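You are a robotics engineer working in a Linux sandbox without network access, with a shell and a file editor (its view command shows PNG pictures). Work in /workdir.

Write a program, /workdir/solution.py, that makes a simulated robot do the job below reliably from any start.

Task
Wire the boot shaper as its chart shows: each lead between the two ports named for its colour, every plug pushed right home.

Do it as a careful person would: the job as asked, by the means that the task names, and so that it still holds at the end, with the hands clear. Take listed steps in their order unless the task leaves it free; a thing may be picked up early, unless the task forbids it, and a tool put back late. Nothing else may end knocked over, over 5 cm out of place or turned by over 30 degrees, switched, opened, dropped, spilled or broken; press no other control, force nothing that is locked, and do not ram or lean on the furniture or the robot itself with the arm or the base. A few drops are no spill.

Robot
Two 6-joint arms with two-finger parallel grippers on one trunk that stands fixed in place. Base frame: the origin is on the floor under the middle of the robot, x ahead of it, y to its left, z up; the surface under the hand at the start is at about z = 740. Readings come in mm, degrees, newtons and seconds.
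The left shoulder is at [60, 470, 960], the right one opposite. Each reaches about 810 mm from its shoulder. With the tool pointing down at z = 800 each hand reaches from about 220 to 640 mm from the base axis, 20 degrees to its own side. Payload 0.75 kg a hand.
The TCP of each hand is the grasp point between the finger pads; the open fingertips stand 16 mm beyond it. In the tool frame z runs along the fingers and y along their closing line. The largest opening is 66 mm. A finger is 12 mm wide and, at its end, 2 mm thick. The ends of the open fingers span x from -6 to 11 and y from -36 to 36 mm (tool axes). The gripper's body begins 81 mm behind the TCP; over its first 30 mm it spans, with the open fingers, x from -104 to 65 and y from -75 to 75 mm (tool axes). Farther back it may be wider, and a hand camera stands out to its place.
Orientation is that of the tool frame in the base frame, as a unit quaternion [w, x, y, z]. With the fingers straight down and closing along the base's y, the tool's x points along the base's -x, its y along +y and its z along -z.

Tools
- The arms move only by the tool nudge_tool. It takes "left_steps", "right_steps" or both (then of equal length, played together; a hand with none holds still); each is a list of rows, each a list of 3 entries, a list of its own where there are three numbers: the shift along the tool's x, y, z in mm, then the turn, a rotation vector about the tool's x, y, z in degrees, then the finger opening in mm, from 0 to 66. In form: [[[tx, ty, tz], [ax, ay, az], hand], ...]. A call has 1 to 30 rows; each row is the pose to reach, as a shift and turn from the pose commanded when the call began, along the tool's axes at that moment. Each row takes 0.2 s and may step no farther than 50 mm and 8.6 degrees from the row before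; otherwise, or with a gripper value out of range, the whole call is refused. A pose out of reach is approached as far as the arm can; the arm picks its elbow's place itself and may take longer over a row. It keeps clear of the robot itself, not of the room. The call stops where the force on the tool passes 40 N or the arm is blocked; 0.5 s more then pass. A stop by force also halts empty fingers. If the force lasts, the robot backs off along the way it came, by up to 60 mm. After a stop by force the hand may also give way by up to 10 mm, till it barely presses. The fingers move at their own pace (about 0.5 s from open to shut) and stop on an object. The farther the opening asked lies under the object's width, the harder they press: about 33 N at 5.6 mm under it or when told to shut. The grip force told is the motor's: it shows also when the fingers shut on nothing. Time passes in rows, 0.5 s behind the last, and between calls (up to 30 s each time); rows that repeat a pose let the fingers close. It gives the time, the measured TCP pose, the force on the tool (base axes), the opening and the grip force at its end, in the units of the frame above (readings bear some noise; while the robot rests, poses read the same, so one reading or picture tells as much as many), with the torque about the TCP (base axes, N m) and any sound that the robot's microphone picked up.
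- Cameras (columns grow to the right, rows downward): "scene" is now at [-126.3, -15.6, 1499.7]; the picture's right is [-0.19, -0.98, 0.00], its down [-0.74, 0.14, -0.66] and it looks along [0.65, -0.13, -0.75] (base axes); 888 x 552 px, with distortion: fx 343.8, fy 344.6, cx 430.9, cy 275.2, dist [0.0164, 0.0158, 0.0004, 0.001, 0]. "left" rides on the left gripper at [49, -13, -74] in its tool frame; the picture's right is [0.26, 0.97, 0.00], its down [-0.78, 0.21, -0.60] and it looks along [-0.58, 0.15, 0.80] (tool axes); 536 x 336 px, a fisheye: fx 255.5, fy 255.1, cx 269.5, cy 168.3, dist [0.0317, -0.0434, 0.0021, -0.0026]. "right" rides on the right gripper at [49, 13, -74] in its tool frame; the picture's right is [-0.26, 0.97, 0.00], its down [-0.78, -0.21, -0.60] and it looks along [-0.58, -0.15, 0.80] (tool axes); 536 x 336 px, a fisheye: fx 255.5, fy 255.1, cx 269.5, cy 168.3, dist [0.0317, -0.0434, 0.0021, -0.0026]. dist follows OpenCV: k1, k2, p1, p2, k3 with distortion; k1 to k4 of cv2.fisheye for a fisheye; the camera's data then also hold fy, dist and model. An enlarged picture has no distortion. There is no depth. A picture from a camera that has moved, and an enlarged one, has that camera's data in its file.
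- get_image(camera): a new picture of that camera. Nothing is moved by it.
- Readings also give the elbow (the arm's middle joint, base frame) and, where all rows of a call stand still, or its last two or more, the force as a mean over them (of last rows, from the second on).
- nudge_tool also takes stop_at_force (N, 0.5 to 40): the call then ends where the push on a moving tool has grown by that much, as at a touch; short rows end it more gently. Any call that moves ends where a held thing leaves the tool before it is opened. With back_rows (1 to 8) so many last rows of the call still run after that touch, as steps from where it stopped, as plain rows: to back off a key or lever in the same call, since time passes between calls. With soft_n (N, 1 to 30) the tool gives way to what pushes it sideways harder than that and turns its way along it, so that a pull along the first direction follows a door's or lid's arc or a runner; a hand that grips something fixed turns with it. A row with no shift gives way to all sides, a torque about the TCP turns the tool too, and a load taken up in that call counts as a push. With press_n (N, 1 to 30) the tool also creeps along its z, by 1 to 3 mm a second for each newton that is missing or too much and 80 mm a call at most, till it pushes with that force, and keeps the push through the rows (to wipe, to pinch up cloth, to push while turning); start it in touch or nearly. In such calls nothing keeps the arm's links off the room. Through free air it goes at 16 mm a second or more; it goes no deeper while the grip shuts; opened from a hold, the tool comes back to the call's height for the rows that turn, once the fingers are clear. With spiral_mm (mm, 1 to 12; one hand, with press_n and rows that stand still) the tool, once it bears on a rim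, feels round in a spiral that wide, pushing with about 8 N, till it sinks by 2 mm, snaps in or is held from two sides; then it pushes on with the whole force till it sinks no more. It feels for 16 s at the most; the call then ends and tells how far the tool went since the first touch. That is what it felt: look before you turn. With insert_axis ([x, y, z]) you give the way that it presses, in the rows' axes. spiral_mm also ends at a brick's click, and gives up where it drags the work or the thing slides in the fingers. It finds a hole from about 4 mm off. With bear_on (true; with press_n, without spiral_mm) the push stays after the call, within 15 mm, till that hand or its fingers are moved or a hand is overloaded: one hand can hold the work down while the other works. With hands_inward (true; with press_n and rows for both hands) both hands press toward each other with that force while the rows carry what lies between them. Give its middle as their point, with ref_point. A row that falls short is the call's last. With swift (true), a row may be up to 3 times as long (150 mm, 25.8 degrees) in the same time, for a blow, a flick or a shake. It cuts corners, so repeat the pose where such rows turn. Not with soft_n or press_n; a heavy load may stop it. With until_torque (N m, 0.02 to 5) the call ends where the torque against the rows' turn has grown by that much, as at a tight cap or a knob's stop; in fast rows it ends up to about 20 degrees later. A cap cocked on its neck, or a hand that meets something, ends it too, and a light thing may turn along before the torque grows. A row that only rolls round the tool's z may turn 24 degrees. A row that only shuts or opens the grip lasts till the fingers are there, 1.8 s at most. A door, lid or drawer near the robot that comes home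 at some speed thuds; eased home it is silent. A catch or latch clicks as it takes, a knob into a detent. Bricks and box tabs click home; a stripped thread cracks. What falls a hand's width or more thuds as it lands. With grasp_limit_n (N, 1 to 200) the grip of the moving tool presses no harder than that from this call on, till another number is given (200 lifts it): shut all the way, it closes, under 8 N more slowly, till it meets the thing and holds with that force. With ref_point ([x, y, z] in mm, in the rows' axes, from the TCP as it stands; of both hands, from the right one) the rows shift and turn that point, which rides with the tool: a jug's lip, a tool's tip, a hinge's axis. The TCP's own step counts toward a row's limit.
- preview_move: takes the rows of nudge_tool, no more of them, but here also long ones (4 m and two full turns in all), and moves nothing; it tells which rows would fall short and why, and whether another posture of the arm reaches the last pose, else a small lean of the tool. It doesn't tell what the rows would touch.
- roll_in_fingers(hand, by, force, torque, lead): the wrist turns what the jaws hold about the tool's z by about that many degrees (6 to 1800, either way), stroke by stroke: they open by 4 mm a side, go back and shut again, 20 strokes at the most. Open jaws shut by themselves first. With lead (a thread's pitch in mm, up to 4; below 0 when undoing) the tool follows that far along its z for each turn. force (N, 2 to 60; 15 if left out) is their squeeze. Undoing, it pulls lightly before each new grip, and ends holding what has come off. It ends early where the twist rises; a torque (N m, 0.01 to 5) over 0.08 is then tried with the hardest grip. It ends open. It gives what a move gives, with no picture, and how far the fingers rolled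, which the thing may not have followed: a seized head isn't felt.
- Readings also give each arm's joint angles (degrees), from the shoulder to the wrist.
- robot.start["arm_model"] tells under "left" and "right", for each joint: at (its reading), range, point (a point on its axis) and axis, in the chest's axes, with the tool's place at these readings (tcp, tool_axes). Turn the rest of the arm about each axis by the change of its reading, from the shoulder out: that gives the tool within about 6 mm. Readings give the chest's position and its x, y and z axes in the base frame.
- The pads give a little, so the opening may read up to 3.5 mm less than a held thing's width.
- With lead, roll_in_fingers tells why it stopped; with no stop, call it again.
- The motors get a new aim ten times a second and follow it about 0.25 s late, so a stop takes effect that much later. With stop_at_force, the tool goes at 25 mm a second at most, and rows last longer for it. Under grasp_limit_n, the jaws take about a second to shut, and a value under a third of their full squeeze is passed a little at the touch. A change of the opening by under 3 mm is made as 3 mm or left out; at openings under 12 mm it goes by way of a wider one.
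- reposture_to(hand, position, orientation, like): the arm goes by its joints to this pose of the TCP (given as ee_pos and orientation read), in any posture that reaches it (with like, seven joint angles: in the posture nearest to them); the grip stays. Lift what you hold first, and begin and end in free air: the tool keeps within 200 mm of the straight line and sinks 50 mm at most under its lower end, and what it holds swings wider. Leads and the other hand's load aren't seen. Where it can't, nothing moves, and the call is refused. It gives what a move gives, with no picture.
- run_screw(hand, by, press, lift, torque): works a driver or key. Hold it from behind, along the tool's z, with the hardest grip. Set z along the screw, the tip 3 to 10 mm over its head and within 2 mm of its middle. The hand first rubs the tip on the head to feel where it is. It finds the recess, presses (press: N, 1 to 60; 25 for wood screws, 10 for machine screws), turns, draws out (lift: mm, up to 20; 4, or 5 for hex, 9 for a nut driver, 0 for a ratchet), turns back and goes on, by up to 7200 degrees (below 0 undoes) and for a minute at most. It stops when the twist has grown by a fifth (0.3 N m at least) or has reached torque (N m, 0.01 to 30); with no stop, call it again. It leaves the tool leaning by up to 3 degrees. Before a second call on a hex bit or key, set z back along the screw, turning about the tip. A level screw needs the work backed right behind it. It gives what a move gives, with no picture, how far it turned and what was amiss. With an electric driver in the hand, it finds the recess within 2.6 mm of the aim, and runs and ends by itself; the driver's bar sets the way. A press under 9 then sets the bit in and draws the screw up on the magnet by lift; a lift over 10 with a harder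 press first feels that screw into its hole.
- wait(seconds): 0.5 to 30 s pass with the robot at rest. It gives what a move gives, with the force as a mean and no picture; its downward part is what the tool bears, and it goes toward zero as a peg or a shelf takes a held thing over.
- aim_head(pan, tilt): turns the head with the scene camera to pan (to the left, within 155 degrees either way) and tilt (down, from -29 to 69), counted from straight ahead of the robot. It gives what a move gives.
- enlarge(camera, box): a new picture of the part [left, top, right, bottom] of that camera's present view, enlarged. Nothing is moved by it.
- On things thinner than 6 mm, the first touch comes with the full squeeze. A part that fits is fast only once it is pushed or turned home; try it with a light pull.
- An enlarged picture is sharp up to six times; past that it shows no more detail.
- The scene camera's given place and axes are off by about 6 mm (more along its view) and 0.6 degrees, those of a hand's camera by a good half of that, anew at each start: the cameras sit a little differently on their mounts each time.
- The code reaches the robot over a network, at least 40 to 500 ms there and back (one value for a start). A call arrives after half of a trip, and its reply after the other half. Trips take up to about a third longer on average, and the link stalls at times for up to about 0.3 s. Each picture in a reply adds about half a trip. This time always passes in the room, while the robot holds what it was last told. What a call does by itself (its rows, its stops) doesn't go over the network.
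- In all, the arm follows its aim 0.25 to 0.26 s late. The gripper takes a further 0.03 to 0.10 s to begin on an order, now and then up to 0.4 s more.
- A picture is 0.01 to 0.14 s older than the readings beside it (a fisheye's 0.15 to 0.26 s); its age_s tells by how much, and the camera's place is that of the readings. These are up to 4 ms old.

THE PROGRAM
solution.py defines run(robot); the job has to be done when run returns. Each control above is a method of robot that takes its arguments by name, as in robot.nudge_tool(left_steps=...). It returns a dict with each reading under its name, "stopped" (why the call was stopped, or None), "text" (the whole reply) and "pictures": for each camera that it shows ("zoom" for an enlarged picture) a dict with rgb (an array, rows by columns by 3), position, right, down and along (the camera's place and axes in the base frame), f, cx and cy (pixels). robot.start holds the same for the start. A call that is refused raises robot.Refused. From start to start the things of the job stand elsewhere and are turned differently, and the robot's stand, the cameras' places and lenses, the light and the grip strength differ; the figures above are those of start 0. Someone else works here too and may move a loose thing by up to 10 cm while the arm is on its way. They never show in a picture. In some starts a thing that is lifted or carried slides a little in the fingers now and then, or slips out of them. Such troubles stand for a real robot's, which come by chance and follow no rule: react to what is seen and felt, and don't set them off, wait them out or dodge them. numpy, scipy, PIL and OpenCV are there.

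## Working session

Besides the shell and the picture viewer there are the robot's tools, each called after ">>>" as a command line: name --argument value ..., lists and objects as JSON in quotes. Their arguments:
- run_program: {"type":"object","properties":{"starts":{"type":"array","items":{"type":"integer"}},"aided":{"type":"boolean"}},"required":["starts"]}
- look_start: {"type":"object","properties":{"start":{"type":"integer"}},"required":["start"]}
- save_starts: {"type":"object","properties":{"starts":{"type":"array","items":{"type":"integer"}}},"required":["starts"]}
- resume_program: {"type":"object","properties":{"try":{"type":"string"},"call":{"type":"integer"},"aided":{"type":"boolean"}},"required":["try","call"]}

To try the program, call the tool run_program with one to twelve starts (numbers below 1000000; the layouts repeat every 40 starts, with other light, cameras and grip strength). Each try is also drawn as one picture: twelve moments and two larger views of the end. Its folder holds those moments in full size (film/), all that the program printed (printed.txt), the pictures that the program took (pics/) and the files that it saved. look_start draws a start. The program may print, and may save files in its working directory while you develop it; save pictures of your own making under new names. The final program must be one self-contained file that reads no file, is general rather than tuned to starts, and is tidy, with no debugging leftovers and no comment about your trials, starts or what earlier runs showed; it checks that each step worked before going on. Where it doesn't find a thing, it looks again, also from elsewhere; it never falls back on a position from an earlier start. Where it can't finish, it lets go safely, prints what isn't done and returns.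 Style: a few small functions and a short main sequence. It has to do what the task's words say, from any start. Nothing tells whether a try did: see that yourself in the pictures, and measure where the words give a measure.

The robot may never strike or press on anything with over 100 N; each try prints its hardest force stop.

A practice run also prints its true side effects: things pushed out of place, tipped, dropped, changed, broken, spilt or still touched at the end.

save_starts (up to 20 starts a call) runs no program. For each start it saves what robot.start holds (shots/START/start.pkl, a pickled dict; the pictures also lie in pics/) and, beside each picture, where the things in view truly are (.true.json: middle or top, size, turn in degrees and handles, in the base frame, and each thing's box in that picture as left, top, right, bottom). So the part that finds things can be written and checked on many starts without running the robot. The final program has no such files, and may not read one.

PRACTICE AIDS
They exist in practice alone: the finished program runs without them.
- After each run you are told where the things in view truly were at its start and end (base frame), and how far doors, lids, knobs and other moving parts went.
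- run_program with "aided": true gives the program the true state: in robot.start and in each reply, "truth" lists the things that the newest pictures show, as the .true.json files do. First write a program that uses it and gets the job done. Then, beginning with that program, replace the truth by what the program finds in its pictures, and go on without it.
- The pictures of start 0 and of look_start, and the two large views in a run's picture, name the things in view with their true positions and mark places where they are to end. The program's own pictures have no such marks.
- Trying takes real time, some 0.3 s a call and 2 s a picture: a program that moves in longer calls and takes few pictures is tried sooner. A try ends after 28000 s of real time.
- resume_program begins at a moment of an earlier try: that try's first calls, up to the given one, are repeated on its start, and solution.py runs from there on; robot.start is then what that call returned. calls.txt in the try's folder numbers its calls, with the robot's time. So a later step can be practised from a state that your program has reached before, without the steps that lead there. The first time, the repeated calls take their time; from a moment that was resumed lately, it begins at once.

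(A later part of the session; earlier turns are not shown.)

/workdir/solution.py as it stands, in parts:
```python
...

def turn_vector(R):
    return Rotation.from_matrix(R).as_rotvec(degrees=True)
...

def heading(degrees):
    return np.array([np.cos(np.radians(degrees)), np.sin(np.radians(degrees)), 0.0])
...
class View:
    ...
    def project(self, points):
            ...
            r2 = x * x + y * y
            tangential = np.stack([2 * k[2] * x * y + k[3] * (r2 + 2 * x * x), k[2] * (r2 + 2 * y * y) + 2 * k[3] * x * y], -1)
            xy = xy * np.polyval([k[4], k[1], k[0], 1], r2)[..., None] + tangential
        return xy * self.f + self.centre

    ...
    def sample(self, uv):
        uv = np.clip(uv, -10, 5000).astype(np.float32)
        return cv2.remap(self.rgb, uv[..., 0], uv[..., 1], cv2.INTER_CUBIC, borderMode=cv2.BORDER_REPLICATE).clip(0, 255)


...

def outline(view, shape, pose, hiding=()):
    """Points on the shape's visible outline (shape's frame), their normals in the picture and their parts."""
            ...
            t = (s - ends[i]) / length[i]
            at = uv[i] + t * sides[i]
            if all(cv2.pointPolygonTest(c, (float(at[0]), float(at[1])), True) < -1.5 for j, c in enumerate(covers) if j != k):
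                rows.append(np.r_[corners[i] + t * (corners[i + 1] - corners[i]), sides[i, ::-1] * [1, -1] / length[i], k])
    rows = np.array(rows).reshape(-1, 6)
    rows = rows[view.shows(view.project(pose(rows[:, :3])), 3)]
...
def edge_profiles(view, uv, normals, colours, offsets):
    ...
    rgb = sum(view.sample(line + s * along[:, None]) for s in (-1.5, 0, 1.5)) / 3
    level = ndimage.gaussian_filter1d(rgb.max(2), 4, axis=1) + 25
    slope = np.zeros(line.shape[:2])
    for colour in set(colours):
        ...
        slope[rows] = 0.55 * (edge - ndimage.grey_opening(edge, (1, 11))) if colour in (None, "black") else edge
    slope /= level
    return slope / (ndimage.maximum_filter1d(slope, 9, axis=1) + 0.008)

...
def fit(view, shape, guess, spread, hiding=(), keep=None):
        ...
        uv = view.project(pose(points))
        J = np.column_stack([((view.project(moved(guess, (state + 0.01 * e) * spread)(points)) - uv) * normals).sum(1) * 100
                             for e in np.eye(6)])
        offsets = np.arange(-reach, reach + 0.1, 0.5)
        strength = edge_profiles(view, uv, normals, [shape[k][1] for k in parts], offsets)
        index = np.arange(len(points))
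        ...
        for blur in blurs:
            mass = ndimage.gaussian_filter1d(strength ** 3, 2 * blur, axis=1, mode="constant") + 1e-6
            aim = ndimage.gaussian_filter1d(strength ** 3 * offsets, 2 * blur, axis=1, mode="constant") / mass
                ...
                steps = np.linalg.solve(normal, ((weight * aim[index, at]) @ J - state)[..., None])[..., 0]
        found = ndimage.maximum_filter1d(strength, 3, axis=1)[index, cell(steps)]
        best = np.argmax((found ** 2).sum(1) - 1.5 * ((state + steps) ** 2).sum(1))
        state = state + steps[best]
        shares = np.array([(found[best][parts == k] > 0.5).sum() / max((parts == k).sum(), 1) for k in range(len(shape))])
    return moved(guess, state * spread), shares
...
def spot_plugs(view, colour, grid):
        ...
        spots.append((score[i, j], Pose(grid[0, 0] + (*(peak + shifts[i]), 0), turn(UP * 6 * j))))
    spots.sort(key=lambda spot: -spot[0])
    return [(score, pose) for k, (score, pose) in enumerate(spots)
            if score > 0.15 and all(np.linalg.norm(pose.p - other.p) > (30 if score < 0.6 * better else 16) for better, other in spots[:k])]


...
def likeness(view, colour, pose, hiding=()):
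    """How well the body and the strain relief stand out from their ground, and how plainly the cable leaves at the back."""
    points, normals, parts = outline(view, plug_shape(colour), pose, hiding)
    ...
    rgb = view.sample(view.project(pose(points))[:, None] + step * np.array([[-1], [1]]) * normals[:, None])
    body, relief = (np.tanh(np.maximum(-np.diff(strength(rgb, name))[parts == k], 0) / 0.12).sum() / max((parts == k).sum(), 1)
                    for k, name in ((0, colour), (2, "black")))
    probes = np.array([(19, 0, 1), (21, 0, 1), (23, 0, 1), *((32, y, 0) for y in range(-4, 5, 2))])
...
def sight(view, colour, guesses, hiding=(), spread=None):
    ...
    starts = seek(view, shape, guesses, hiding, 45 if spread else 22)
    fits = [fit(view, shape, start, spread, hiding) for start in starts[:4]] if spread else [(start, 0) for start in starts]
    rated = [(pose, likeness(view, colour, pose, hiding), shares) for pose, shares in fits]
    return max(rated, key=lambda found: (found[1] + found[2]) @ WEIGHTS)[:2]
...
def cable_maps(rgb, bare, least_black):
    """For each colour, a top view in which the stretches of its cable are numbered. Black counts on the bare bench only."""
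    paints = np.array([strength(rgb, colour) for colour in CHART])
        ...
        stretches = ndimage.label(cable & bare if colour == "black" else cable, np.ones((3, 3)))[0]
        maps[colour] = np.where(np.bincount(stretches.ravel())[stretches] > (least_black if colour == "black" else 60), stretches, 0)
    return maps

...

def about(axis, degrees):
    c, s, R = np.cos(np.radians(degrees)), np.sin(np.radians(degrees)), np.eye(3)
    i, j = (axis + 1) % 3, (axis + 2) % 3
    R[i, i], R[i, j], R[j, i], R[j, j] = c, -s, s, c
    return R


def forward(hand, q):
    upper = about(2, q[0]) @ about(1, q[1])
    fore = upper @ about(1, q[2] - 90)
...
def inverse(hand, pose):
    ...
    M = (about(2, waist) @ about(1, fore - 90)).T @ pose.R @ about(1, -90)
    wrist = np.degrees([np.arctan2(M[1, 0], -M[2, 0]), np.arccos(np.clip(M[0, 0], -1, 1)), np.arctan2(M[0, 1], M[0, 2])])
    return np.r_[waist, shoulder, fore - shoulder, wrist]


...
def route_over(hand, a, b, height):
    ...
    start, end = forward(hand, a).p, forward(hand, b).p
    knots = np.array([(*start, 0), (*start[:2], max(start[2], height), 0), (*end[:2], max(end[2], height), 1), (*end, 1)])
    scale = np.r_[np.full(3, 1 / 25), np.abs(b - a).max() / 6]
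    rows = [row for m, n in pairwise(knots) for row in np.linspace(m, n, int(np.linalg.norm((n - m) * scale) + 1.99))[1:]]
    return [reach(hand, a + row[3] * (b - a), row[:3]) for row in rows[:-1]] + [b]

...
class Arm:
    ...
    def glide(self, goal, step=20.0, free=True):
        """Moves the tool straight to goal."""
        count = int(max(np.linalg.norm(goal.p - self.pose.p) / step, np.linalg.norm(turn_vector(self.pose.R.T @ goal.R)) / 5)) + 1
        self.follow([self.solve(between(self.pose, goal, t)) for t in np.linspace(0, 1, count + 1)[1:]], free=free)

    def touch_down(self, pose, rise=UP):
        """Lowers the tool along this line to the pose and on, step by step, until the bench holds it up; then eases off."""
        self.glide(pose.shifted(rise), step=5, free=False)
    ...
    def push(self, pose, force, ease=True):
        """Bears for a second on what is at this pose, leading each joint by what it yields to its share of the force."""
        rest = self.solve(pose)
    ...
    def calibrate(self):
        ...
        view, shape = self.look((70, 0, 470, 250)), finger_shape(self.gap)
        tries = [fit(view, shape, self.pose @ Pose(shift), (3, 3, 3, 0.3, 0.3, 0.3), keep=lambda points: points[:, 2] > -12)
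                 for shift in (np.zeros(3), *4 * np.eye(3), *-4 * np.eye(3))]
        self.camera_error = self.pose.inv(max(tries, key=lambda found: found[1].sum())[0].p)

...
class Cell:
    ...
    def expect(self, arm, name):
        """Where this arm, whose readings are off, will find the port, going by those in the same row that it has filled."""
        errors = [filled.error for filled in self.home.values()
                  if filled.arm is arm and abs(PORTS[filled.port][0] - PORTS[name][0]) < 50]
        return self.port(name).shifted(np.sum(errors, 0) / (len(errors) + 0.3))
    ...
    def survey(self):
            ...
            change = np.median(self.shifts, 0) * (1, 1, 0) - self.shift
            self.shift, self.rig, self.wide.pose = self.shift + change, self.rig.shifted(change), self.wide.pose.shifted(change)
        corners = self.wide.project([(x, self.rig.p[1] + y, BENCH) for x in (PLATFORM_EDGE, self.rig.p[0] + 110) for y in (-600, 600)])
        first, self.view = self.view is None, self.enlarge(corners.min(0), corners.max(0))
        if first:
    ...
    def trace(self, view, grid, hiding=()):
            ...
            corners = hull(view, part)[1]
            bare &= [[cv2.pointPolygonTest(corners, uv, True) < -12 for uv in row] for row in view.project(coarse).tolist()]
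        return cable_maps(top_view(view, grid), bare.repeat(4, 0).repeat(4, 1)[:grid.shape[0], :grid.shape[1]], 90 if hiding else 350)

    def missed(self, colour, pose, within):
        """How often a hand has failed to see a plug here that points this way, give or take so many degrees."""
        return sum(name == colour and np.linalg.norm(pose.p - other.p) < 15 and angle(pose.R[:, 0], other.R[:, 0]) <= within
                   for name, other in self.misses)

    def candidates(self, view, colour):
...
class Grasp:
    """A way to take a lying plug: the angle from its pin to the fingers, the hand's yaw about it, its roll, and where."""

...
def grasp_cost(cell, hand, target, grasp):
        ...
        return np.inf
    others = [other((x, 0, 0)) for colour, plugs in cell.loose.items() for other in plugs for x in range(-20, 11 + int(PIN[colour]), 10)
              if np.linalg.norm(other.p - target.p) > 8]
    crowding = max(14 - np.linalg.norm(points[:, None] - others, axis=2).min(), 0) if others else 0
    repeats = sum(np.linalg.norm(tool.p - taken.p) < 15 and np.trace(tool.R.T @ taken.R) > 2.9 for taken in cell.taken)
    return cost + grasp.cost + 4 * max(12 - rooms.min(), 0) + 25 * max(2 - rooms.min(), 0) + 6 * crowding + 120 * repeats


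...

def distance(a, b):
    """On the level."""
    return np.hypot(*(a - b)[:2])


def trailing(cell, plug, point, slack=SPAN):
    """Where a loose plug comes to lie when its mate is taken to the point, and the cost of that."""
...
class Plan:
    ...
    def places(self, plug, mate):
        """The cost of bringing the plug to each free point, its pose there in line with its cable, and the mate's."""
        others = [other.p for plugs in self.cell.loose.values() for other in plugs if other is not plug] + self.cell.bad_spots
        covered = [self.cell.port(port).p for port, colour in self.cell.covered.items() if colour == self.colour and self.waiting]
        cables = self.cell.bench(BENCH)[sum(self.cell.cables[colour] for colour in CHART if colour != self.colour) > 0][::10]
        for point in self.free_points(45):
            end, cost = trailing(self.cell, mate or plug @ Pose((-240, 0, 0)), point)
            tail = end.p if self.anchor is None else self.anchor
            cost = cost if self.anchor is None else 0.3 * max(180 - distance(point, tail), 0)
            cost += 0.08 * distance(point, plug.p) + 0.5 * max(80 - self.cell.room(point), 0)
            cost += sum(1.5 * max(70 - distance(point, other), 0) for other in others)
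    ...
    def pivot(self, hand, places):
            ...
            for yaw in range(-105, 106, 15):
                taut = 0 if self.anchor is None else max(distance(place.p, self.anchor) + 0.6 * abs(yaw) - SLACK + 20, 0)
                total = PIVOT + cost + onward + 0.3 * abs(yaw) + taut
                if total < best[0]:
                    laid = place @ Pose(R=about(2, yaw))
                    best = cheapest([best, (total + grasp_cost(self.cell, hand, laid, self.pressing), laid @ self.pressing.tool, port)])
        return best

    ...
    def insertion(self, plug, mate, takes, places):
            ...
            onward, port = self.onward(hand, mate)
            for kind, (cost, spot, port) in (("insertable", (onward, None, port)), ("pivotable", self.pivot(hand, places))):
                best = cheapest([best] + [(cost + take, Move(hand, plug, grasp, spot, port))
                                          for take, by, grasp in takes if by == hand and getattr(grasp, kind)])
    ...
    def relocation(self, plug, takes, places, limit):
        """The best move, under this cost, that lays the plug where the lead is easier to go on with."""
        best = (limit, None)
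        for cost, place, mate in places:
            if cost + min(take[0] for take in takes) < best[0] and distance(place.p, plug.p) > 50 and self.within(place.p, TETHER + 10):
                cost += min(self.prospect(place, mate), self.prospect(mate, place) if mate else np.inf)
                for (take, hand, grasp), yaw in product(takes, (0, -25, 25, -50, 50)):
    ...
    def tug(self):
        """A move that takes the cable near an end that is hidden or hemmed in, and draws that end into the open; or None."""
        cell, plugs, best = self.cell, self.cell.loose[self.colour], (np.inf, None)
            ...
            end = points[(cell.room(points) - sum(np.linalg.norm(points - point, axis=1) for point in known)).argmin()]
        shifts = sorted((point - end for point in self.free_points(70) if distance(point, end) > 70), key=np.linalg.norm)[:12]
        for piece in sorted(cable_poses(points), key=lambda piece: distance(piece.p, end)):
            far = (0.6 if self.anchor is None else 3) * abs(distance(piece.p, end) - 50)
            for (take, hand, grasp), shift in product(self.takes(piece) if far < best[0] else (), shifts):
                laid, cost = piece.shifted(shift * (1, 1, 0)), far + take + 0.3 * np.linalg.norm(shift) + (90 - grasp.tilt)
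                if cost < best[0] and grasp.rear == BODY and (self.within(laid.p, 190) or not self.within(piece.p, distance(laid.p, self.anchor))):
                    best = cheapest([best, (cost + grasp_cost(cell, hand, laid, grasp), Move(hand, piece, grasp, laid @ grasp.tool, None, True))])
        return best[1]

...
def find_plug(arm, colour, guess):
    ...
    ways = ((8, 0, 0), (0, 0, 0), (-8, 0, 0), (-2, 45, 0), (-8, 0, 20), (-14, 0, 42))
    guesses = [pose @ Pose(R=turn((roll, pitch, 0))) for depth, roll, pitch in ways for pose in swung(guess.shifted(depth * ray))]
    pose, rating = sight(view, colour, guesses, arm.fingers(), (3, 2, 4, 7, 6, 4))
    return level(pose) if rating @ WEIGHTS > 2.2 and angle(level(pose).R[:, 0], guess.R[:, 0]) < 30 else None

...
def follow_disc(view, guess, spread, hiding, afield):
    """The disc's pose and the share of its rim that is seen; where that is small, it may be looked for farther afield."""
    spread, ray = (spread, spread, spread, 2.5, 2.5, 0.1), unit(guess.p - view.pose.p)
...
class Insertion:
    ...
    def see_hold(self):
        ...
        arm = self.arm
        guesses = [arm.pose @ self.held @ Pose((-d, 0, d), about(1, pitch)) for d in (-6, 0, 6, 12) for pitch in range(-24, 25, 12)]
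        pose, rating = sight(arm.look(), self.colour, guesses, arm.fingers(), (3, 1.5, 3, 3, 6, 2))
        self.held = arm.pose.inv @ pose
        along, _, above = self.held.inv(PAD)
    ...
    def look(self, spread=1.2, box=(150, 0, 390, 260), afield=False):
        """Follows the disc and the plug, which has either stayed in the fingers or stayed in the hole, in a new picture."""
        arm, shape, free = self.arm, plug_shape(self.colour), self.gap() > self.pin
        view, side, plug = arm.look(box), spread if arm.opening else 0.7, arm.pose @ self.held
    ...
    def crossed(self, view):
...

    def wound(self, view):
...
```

```bash
cd /workdir && cp -r src tmp/src_pre_tidy && cat > tmp/e3.py <<'E'
import sys; sys.path.insert(0,'dev'); from ed import sub
sub('20','''            tangential = np.stack([2 * k[2] * x * y + k[3] * (r2 + 2 * x * x), k[2] * (r2 + 2 * y * y) + 2 * k[3] * x * y], -1)
''','''            tangential = np.stack([2 * k[2] * x * y + k[3] * (r2 + 2 * x * x),
                                   2 * k[3] * x * y + k[2] * (r2 + 2 * y * y)], -1)
''')
sub('20','''        uv = np.clip(uv, -10, 5000).astype(np.float32)
        return cv2.remap(self.rgb, uv[..., 0], uv[..., 1], cv2.INTER_CUBIC, borderMode=cv2.BORDER_REPLICATE).clip(0, 255)
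''','''        u, v = np.moveaxis(np.clip(uv, -10, 5000).astype(np.float32), -1, 0)
        return cv2.remap(self.rgb, u, v, cv2.INTER_CUBIC, borderMode=cv2.BORDER_REPLICATE).clip(0, 255)
''')
sub('20','''            at = uv[i] + t * sides[i]
            if all(cv2.pointPolygonTest(c, (float(at[0]), float(at[1])), True) < -1.5 for j, c in enumerate(covers) if j != k):
                rows.append(np.r_[corners[i] + t * (corners[i + 1] - corners[i]), sides[i, ::-1] * [1, -1] / length[i], k])
''','''            if all(outside(cover, uv[i] + t * sides[i], 1.5) for j, cover in enumerate(covers) if j != k):
                point = corners[i] + t * (corners[i + 1] - corners[i])
                rows.append(np.r_[point, sides[i, ::-1] * [1, -1] / length[i], k])
''')
sub('20','''def outline(view''','''def outside(polygon, uv, margin):
    return cv2.pointPolygonTest(polygon, (float(uv[0]), float(uv[1])), True) < -margin


def part_mean(values, parts, k):
    return values[parts == k].sum() / max((parts == k).sum(), 1)


def outline(view''')
sub('20','''        J = np.column_stack([((view.project(moved(guess, (state + 0.01 * e) * spread)(points)) - uv) * normals).sum(1) * 100
                             for e in np.eye(6)])
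''','''        nudged = (view.project(moved(guess, (state + 0.01 * e) * spread)(points)) for e in np.eye(6))
        J = np.column_stack([((other - uv) * normals).sum(1) * 100 for other in nudged])
''')
sub('20','''np.array([(found[best][parts == k] > 0.5).sum() / max((parts == k).sum(), 1) for k in range(len(shape))])''','''np.array([part_mean(found[best] > 0.5, parts, k) for k in range(len(shape))])''')
sub('20','''        strength = edge_profiles(''','''        edges = edge_profiles(''')
sub('20','strength ** 3','edges ** 3',2)
sub('20','maximum_filter1d(strength,','maximum_filter1d(edges,')
sub('20','''    level = ndimage.gaussian_filter1d(rgb.max(2), 4, axis=1) + 25
''','')
sub('20','''    slope /= level
''','''    slope /= ndimage.gaussian_filter1d(rgb.max(2), 4, axis=1) + 25
''')
sub('30','''    spots.sort(key=lambda spot: -spot[0])
    return [(score, pose) for k, (score, pose) in enumerate(spots)
            if score > 0.15 and all(np.linalg.norm(pose.p - other.p) > (30 if score < 0.6 * better else 16) for better, other in spots[:k])]
''','''    spots = sorted((spot for spot in spots if spot[0] > 0.15), key=lambda spot: -spot[0])
    return [(score, pose) for k, (score, pose) in enumerate(spots)
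            if all(distance(pose.p, other.p) > (30 if score < 0.6 * better else 16) for better, other in spots[:k])]
''')
sub('60','''def distance(a, b):
    """On the level."""
    return np.hypot(*(a - b)[:2])


''','')
sub('10','''def heading(degrees):''','''def distance(a, b):
    """On the level."""
    return np.hypot(*(a - b)[:2])


def heading(degrees):''')
sub('40','''def about(axis, degrees):
    c, s, R = np.cos(np.radians(degrees)), np.sin(np.radians(degrees)), np.eye(3)
    i, j = (axis + 1) % 3, (axis + 2) % 3
    R[i, i], R[i, j], R[j, i], R[j, j] = c, -s, s, c
    return R


''','')
sub('10','''def turn_vector(R):''','''def about(axis, degrees):
    """Rotation matrix of a turn about x, y or z."""
    c, s, R = np.cos(np.radians(degrees)), np.sin(np.radians(degrees)), np.eye(3)
    i, j = (axis + 1) % 3, (axis + 2) % 3
    R[i, i], R[i, j], R[j, i], R[j, j] = c, -s, s, c
    return R


def turn_vector(R):''')
sub('30','''"""How well the body and the strain relief stand out from their ground, and how plainly the cable leaves at the back."""''','''"""How well the body and the strain relief stand out, and how plainly the cable leaves at the back."""''')
sub('30','''    body, relief = (np.tanh(np.maximum(-np.diff(strength(rgb, name))[parts == k], 0) / 0.12).sum() / max((parts == k).sum(), 1)
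''','''    body, relief = (part_mean(np.tanh(np.maximum(-np.diff(strength(rgb, name)), 0) / 0.12), parts, k)
''')
sub('30','''    fits = [fit(view, shape, start, spread, hiding) for start in starts[:4]] if spread else [(start, 0) for start in starts]
''','''    fits = [fit(view, shape, start, spread, hiding) for start in starts[:4]] if spread else product(starts, [0])
''')
sub('30','''"""For each colour, a top view in which the stretches of its cable are numbered. Black counts on the bare bench only."""''','''"""For each colour, a top view with the stretches of its cable numbered. Black counts on the bare bench only."""''')
sub('30','''        maps[colour] = np.where(np.bincount(stretches.ravel())[stretches] > (least_black if colour == "black" else 60), stretches, 0)
''','''        sizes = np.bincount(stretches.ravel())[stretches]
        maps[colour] = np.where(sizes > (least_black if colour == "black" else 60), stretches, 0)
''')
sub('40','''    wrist = np.degrees([np.arctan2(M[1, 0], -M[2, 0]), np.arccos(np.clip(M[0, 0], -1, 1)), np.arctan2(M[0, 1], M[0, 2])])
    return np.r_[waist, shoulder, fore - shoulder, wrist]
''','''    wrist = np.arctan2(M[1, 0], -M[2, 0]), np.arccos(np.clip(M[0, 0], -1, 1)), np.arctan2(M[0, 1], M[0, 2])
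    return np.r_[waist, shoulder, fore - shoulder, np.degrees(wrist)]
''')
sub('40','''    knots = np.array([(*start, 0), (*start[:2], max(start[2], height), 0), (*end[:2], max(end[2], height), 1), (*end, 1)])
''','''    knots = np.array([(*start, 0), (*start[:2], max(start[2], height), 0),
                      (*end[:2], max(end[2], height), 1), (*end, 1)])
''')
sub('40','''    rows = [row for m, n in pairwise(knots) for row in np.linspace(m, n, int(np.linalg.norm((n - m) * scale) + 1.99))[1:]]
''','''    rows = np.vstack([np.linspace(m, n, int(np.linalg.norm((n - m) * scale) + 1.99))[1:] for m, n in pairwise(knots)])
''')
sub('40','''        count = int(max(np.linalg.norm(goal.p - self.pose.p) / step, np.linalg.norm(turn_vector(self.pose.R.T @ goal.R)) / 5)) + 1
''','''        change = self.pose.inv @ goal
        count = int(max(np.linalg.norm(change.p) / step, np.linalg.norm(turn_vector(change.R)) / 5)) + 1
''')
sub('40','"""Lowers the tool along this line to the pose and on, step by step, until the bench holds it up; then eases off."""','"""Lowers the tool along this line to the pose and on, step by step, till the bench holds it; then eases off."""')
sub('40','"""Bears for a second on what is at this pose, leading each joint by what it yields to its share of the force."""','"""Bears for a second on what is at this pose, leading each joint by what it yields under the force."""')
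sub('40','''        tries = [fit(view, shape, self.pose @ Pose(shift), (3, 3, 3, 0.3, 0.3, 0.3), keep=lambda points: points[:, 2] > -12)
                 for shift in (np.zeros(3), *4 * np.eye(3), *-4 * np.eye(3))]
''','''        guesses = [self.pose @ Pose(shift) for shift in (np.zeros(3), *4 * np.eye(3), *-4 * np.eye(3))]
        tries = [fit(view, shape, guess, (3, 3, 3, 0.3, 0.3, 0.3), keep=lambda points: points[:, 2] > -12)
                 for guess in guesses]
''')
sub('50','"""Where this arm, whose readings are off, will find the port, going by those in the same row that it has filled."""','"""Where this arm, whose readings are off, will find the port, going by those that it filled in the same row."""')
sub('50','''            self.shift, self.rig, self.wide.pose = self.shift + change, self.rig.shifted(change), self.wide.pose.shifted(change)
        corners = self.wide.project([(x, self.rig.p[1] + y, BENCH) for x in (PLATFORM_EDGE, self.rig.p[0] + 110) for y in (-600, 600)])
''','''            self.shift = self.shift + change
            self.rig, self.wide.pose = self.rig.shifted(change), self.wide.pose.shifted(change)
        x, y, z = self.rig.p
        corners = self.wide.project(list(product((PLATFORM_EDGE, x + 110), (y - 600, y + 600), [z])))
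''')
sub('50','''            bare &= [[cv2.pointPolygonTest(corners, uv, True) < -12 for uv in row] for row in view.project(coarse).tolist()]
        return cable_maps(top_view(view, grid), bare.repeat(4, 0).repeat(4, 1)[:grid.shape[0], :grid.shape[1]], 90 if hiding else 350)
''','''            bare &= [[outside(corners, uv, 12) for uv in row] for row in view.project(coarse)]
        bare = bare.repeat(4, 0).repeat(4, 1)[:grid.shape[0], :grid.shape[1]]
        return cable_maps(top_view(view, grid), bare, 90 if hiding else 350)
''')
sub('50','''        return sum(name == colour and np.linalg.norm(pose.p - other.p) < 15 and angle(pose.R[:, 0], other.R[:, 0]) <= within
                   for name, other in self.misses)
''','''        return sum(np.linalg.norm(pose.p - other.p) < 15 and angle(pose.R[:, 0], other.R[:, 0]) <= within
                   for name, other in self.misses if name == colour)
''')
sub('60','''"""A way to take a lying plug: the angle from its pin to the fingers, the hand's yaw about it, its roll, and where."""''','''"""A way to take a lying plug: the angle from its pin to the fingers, the hand's yaw and roll, and where."""''')
sub('60','''    others = [other((x, 0, 0)) for colour, plugs in cell.loose.items() for other in plugs for x in range(-20, 11 + int(PIN[colour]), 10)
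              if np.linalg.norm(other.p - target.p) > 8]
''','''    others = [other((x, 0, 0)) for colour, plugs in cell.loose.items() for other in plugs
              if np.linalg.norm(other.p - target.p) > 8 for x in range(-20, 11 + int(PIN[colour]), 10)]
''')
sub('60','''    return cost + grasp.cost + 4 * max(12 - rooms.min(), 0) + 25 * max(2 - rooms.min(), 0) + 6 * crowding + 120 * repeats
''','''    tightness = 4 * max(12 - rooms.min(), 0) + 25 * max(2 - rooms.min(), 0)
    return cost + grasp.cost + tightness + 6 * crowding + 120 * repeats
''')
sub('60','''        others = [other.p for plugs in self.cell.loose.values() for other in plugs if other is not plug] + self.cell.bad_spots
        covered = [self.cell.port(port).p for port, colour in self.cell.covered.items() if colour == self.colour and self.waiting]
        cables = self.cell.bench(BENCH)[sum(self.cell.cables[colour] for colour in CHART if colour != self.colour) > 0][::10]
        for point in self.free_points(45):
            end, cost = trailing(self.cell, mate or plug @ Pose((-240, 0, 0)), point)
''','''        cell = self.cell
        others = [other.p for plugs in cell.loose.values() for other in plugs if other is not plug] + cell.bad_spots
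        covered = [cell.port(port).p for port, colour in cell.covered.items() if colour == self.colour and self.waiting]
        cables = cell.bench(BENCH)[sum(cell.cables[colour] for colour in CHART if colour != self.colour) > 0][::10]
        for point in self.free_points(45):
            end, cost = trailing(cell, mate or plug @ Pose((-240, 0, 0)), point)
''')
sub('60','0.5 * max(80 - self.cell.room(point), 0)','0.5 * max(80 - cell.room(point), 0)')
sub('60','''                taut = 0 if self.anchor is None else max(distance(place.p, self.anchor) + 0.6 * abs(yaw) - SLACK + 20, 0)
                total = PIVOT + cost + onward + 0.3 * abs(yaw) + taut
                if total < best[0]:
                    laid = place @ Pose(R=about(2, yaw))
                    best = cheapest([best, (total + grasp_cost(self.cell, hand, laid, self.pressing), laid @ self.pressing.tool, port)])
''','''                taut = 0 if self.anchor is None else distance(place.p, self.anchor) + 0.6 * abs(yaw) - SLACK + 20
                total = PIVOT + cost + onward + 0.3 * abs(yaw) + max(taut, 0)
                if total < best[0]:
                    laid = place @ Pose(R=about(2, yaw))
                    total += grasp_cost(self.cell, hand, laid, self.pressing)
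                    best = cheapest([best, (total, laid @ self.pressing.tool, port)])
''')
sub('60','''            for kind, (cost, spot, port) in (("insertable", (onward, None, port)), ("pivotable", self.pivot(hand, places))):
''','''            ways = {"insertable": (onward, None, port), "pivotable": self.pivot(hand, places)}
            for kind, (cost, spot, port) in ways.items():
''')
sub('60','''        best = (limit, None)
        for cost, place, mate in places:
            if cost + min(take[0] for take in takes) < best[0] and distance(place.p, plug.p) > 50 and self.within(place.p, TETHER + 10):
''','''        best, easiest = (limit, None), cheapest(takes)[0]
        for cost, place, mate in places:
            if cost + easiest < best[0] and distance(place.p, plug.p) > 50 and self.within(place.p, TETHER + 10):
''')
sub('60','"""A move that takes the cable near an end that is hidden or hemmed in, and draws that end into the open; or None."""','"""A move that takes the cable near a hidden or hemmed-in end and draws that end into the open; or None."""')
sub('60','''        shifts = sorted((point - end for point in self.free_points(70) if distance(point, end) > 70), key=np.linalg.norm)[:12]
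''','''        shifts = [point - end for point in self.free_points(70) if distance(point, end) > 70]
        shifts = sorted(shifts, key=np.linalg.norm)[:12]
''')
sub('60','''                laid, cost = piece.shifted(shift * (1, 1, 0)), far + take + 0.3 * np.linalg.norm(shift) + (90 - grasp.tilt)
                if cost < best[0] and grasp.rear == BODY and (self.within(laid.p, 190) or not self.within(piece.p, distance(laid.p, self.anchor))):
                    best = cheapest([best, (cost + grasp_cost(cell, hand, laid, grasp), Move(hand, piece, grasp, laid @ grasp.tool, None, True))])
''','''                laid = piece.shifted(shift * (1, 1, 0))
                cost = far + take + 0.3 * np.linalg.norm(shift) + (90 - grasp.tilt)
                slack = self.within(laid.p, 190) or not self.within(piece.p, distance(laid.p, self.anchor))
                if cost < best[0] and grasp.rear == BODY and slack:
                    cost += grasp_cost(cell, hand, laid, grasp)
                    best = cheapest([best, (cost, Move(hand, piece, grasp, laid @ grasp.tool, None, True))])
''')
sub('70','''    guesses = [pose @ Pose(R=turn((roll, pitch, 0))) for depth, roll, pitch in ways for pose in swung(guess.shifted(depth * ray))]
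''','''    guesses = [pose @ Pose(R=turn((roll, pitch, 0)))
               for depth, roll, pitch in ways for pose in swung(guess.shifted(depth * ray))]
''')
sub('70','''"""The disc's pose and the share of its rim that is seen; where that is small, it may be looked for farther afield."""''','''"""The disc's pose and the share of its rim that is seen. Where that is small it may be sought farther afield."""''')
sub('70','''        guesses = [arm.pose @ self.held @ Pose((-d, 0, d), about(1, pitch)) for d in (-6, 0, 6, 12) for pitch in range(-24, 25, 12)]
''','''        guesses = [arm.pose @ self.held @ Pose((-d, 0, d), about(1, pitch))
                   for d in (-6, 0, 6, 12) for pitch in range(-24, 25, 12)]
''')
sub('70','"""Follows the disc and the plug, which has either stayed in the fingers or stayed in the hole, in a new picture."""','"""Follows the disc and the plug, which has stayed either in the fingers or in the hole, in a new picture."""')
sub('70','''        self.disc, share = follow_disc(view, self.disc, spread + 2, arm.fingers() + [plug(part) for part, _ in shape], afield)
''','''        hiding = arm.fingers() + [plug(part) for part, _ in shape]
        self.disc, share = follow_disc(view, self.disc, spread + 2, hiding, afield)
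''')
sub('70','''        return any(colour_count(view, self.disc(rings(5, 8, 11)), colour) > 10 for colour in SPANNED if colour != self.colour)
''','''        probes = self.disc(rings(5, 8, 11))
        return any(colour_count(view, probes, colour) > 10 for colour in SPANNED if colour != self.colour)
''')
sub('70','[cv2.pointPolygonTest(body, uv, True) < -3 for uv in view.project(probes).tolist()]','[outside(body, uv, 3) for uv in view.project(probes)]')
sub('70','"""Whether the fingers have slid along the plug since they held it so, or would meet the deck before it is home."""','"""Whether the fingers have slid along the plug since they held it so, or would meet the deck too soon."""')
sub('70','"""Enters the plug and seats it. Where it jams it is taken by the neck; where it stops just short, tried anew."""','"""Enters the plug and seats it. If it jams it is taken by the neck; if it stops just short, tried anew."""')
sub('90','''        return (cell.tries[colour] // 7 + 2 * (colour not in SPANNED), sum(len(cell.open_ports(lead)) for lead in side),
                len(cell.open_ports(colour)), sum(other not in side for other, _ in covers), sum(lead == colour for _, lead in covers))
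''','''        return (cell.tries[colour] // 7 + 2 * (colour not in SPANNED),
                sum(len(cell.open_ports(lead)) for lead in side), len(cell.open_ports(colour)),
                sum(other not in side for other, _ in covers), sum(lead == colour for _, lead in covers))
''')
E
python tmp/e3.py && sed -i -E 's/\b(self|cell|c)\.home\b([^(]|$)/\1.filled\2/g' src/* dev/log.py dev/replay.py dev/t53.py dev/provoke.py && sed -i 's/port: filled for port, filled in self.filled.items() if self.holds(port, filled.colour)/port: plug for port, plug in self.filled.items() if self.holds(port, plug.colour)/; s/\[filled.error for filled in/[other.error for other in/; s/if filled.arm is arm and abs(PORTS\[filled.port\]/if other.arm is arm and abs(PORTS[other.port]/' src/50* && ./build.sh && for f in src/*; do awk -v f=${f:4:2} 'length>120 {print f":"FNR":"length": "$0}' $f; done; grep -n "home\b" solution.py | cut -c1-150; python dev/t53.py | cut -c1-200 | head -8
```

```text
1561 solution.py
1:"""Wires the boot shaper: five leads, ten plugs, each pushed home in the port that the chart names.
553:        """A plug snaps as it goes home and pops as it leaves."""
681:    """The arms, the rig, the ports whose plugs are home, and the plugs and cables last seen lying about."""
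962:    """A plug's pose over a port, its upper face toward a hand that points this way; at gap 0 it is home."""
1249:        """The tool's pose that holds the plug upright over its hole, this far from home."""
1360:    def home(self):
1375:        """Sways the plug under a light push until it slides, then pushes harder and harder until it is home."""
1383:            if self.home() or self.sliding(held) or self.gap() > self.pin:
1423:    def drive_home(self):
1434:            if self.home():
1439:        raise Trouble(f"the plug did not go right home in {self.port}")
1446:            self.drive_home()
1561:                print(f"Not done: the {colour} lead is not home in {port}.")
start13 v027 {'PROBE R': 'blue'} yellow->blue wait=False right (440,-62,748 y-174) t90/0 r3 c64 -> (336,5,752 y99) RIGHT FORM HEAT rel [-147.   13.] 0s
start13 v070 {'PROBE L': 'red'} green->green wait=False left (322,6,746 y59) t90/0 r3 c0 -> (313,305,751 y118) LEFT FORM PROBE rel None 1s
start15 v013 {'RIGHT FORM PROBE': 'blue'} yellow->yellow wait=False right (457,-448,746 y-66) t55/0 r3 c0 -> None PROBE R rel None 1s
start17 v014 {'PROBE L': 'red'} green->green wait=False left (304,-75,746 y90) t72/180 r3 c26 -> (388,279,746 y82) None rel None 2s
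start19 v028 {'LEFT FORM PROBE': 'red'} green->red wait=True left (368,331,748 y102) t90/0 r3 c0 -> (314,131,748 y-169) None rel [-168.  -33.] 0s
start23 v026 {'LEFT FORM PROBE': 'red', 'PROBE R': 'green'} green->red wait=True left (503,417,748 y156) t72/180 r3 c45 -> (429,76,748 y-139) None rel [-110.  -93.] 0s
start24 v053 {'LEFT FORM PROBE': 'red'} green->red wait=True left (418,108,748 y162) t90/180 r3 c0 -> (383,30,748 y-167) None rel [-154.  -33.] 0s
start24 v100 {'RIGHT FORM PROBE': 'blue'} yellow->yellow wait=False right (252,-419,746 y-114) t55/0 r3 c13 -> None PROBE R rel None 0s
```

```bash
cd /workdir && ./build.sh log && cp -r src tmp/src_033
```

```text
1712 solution.py
```

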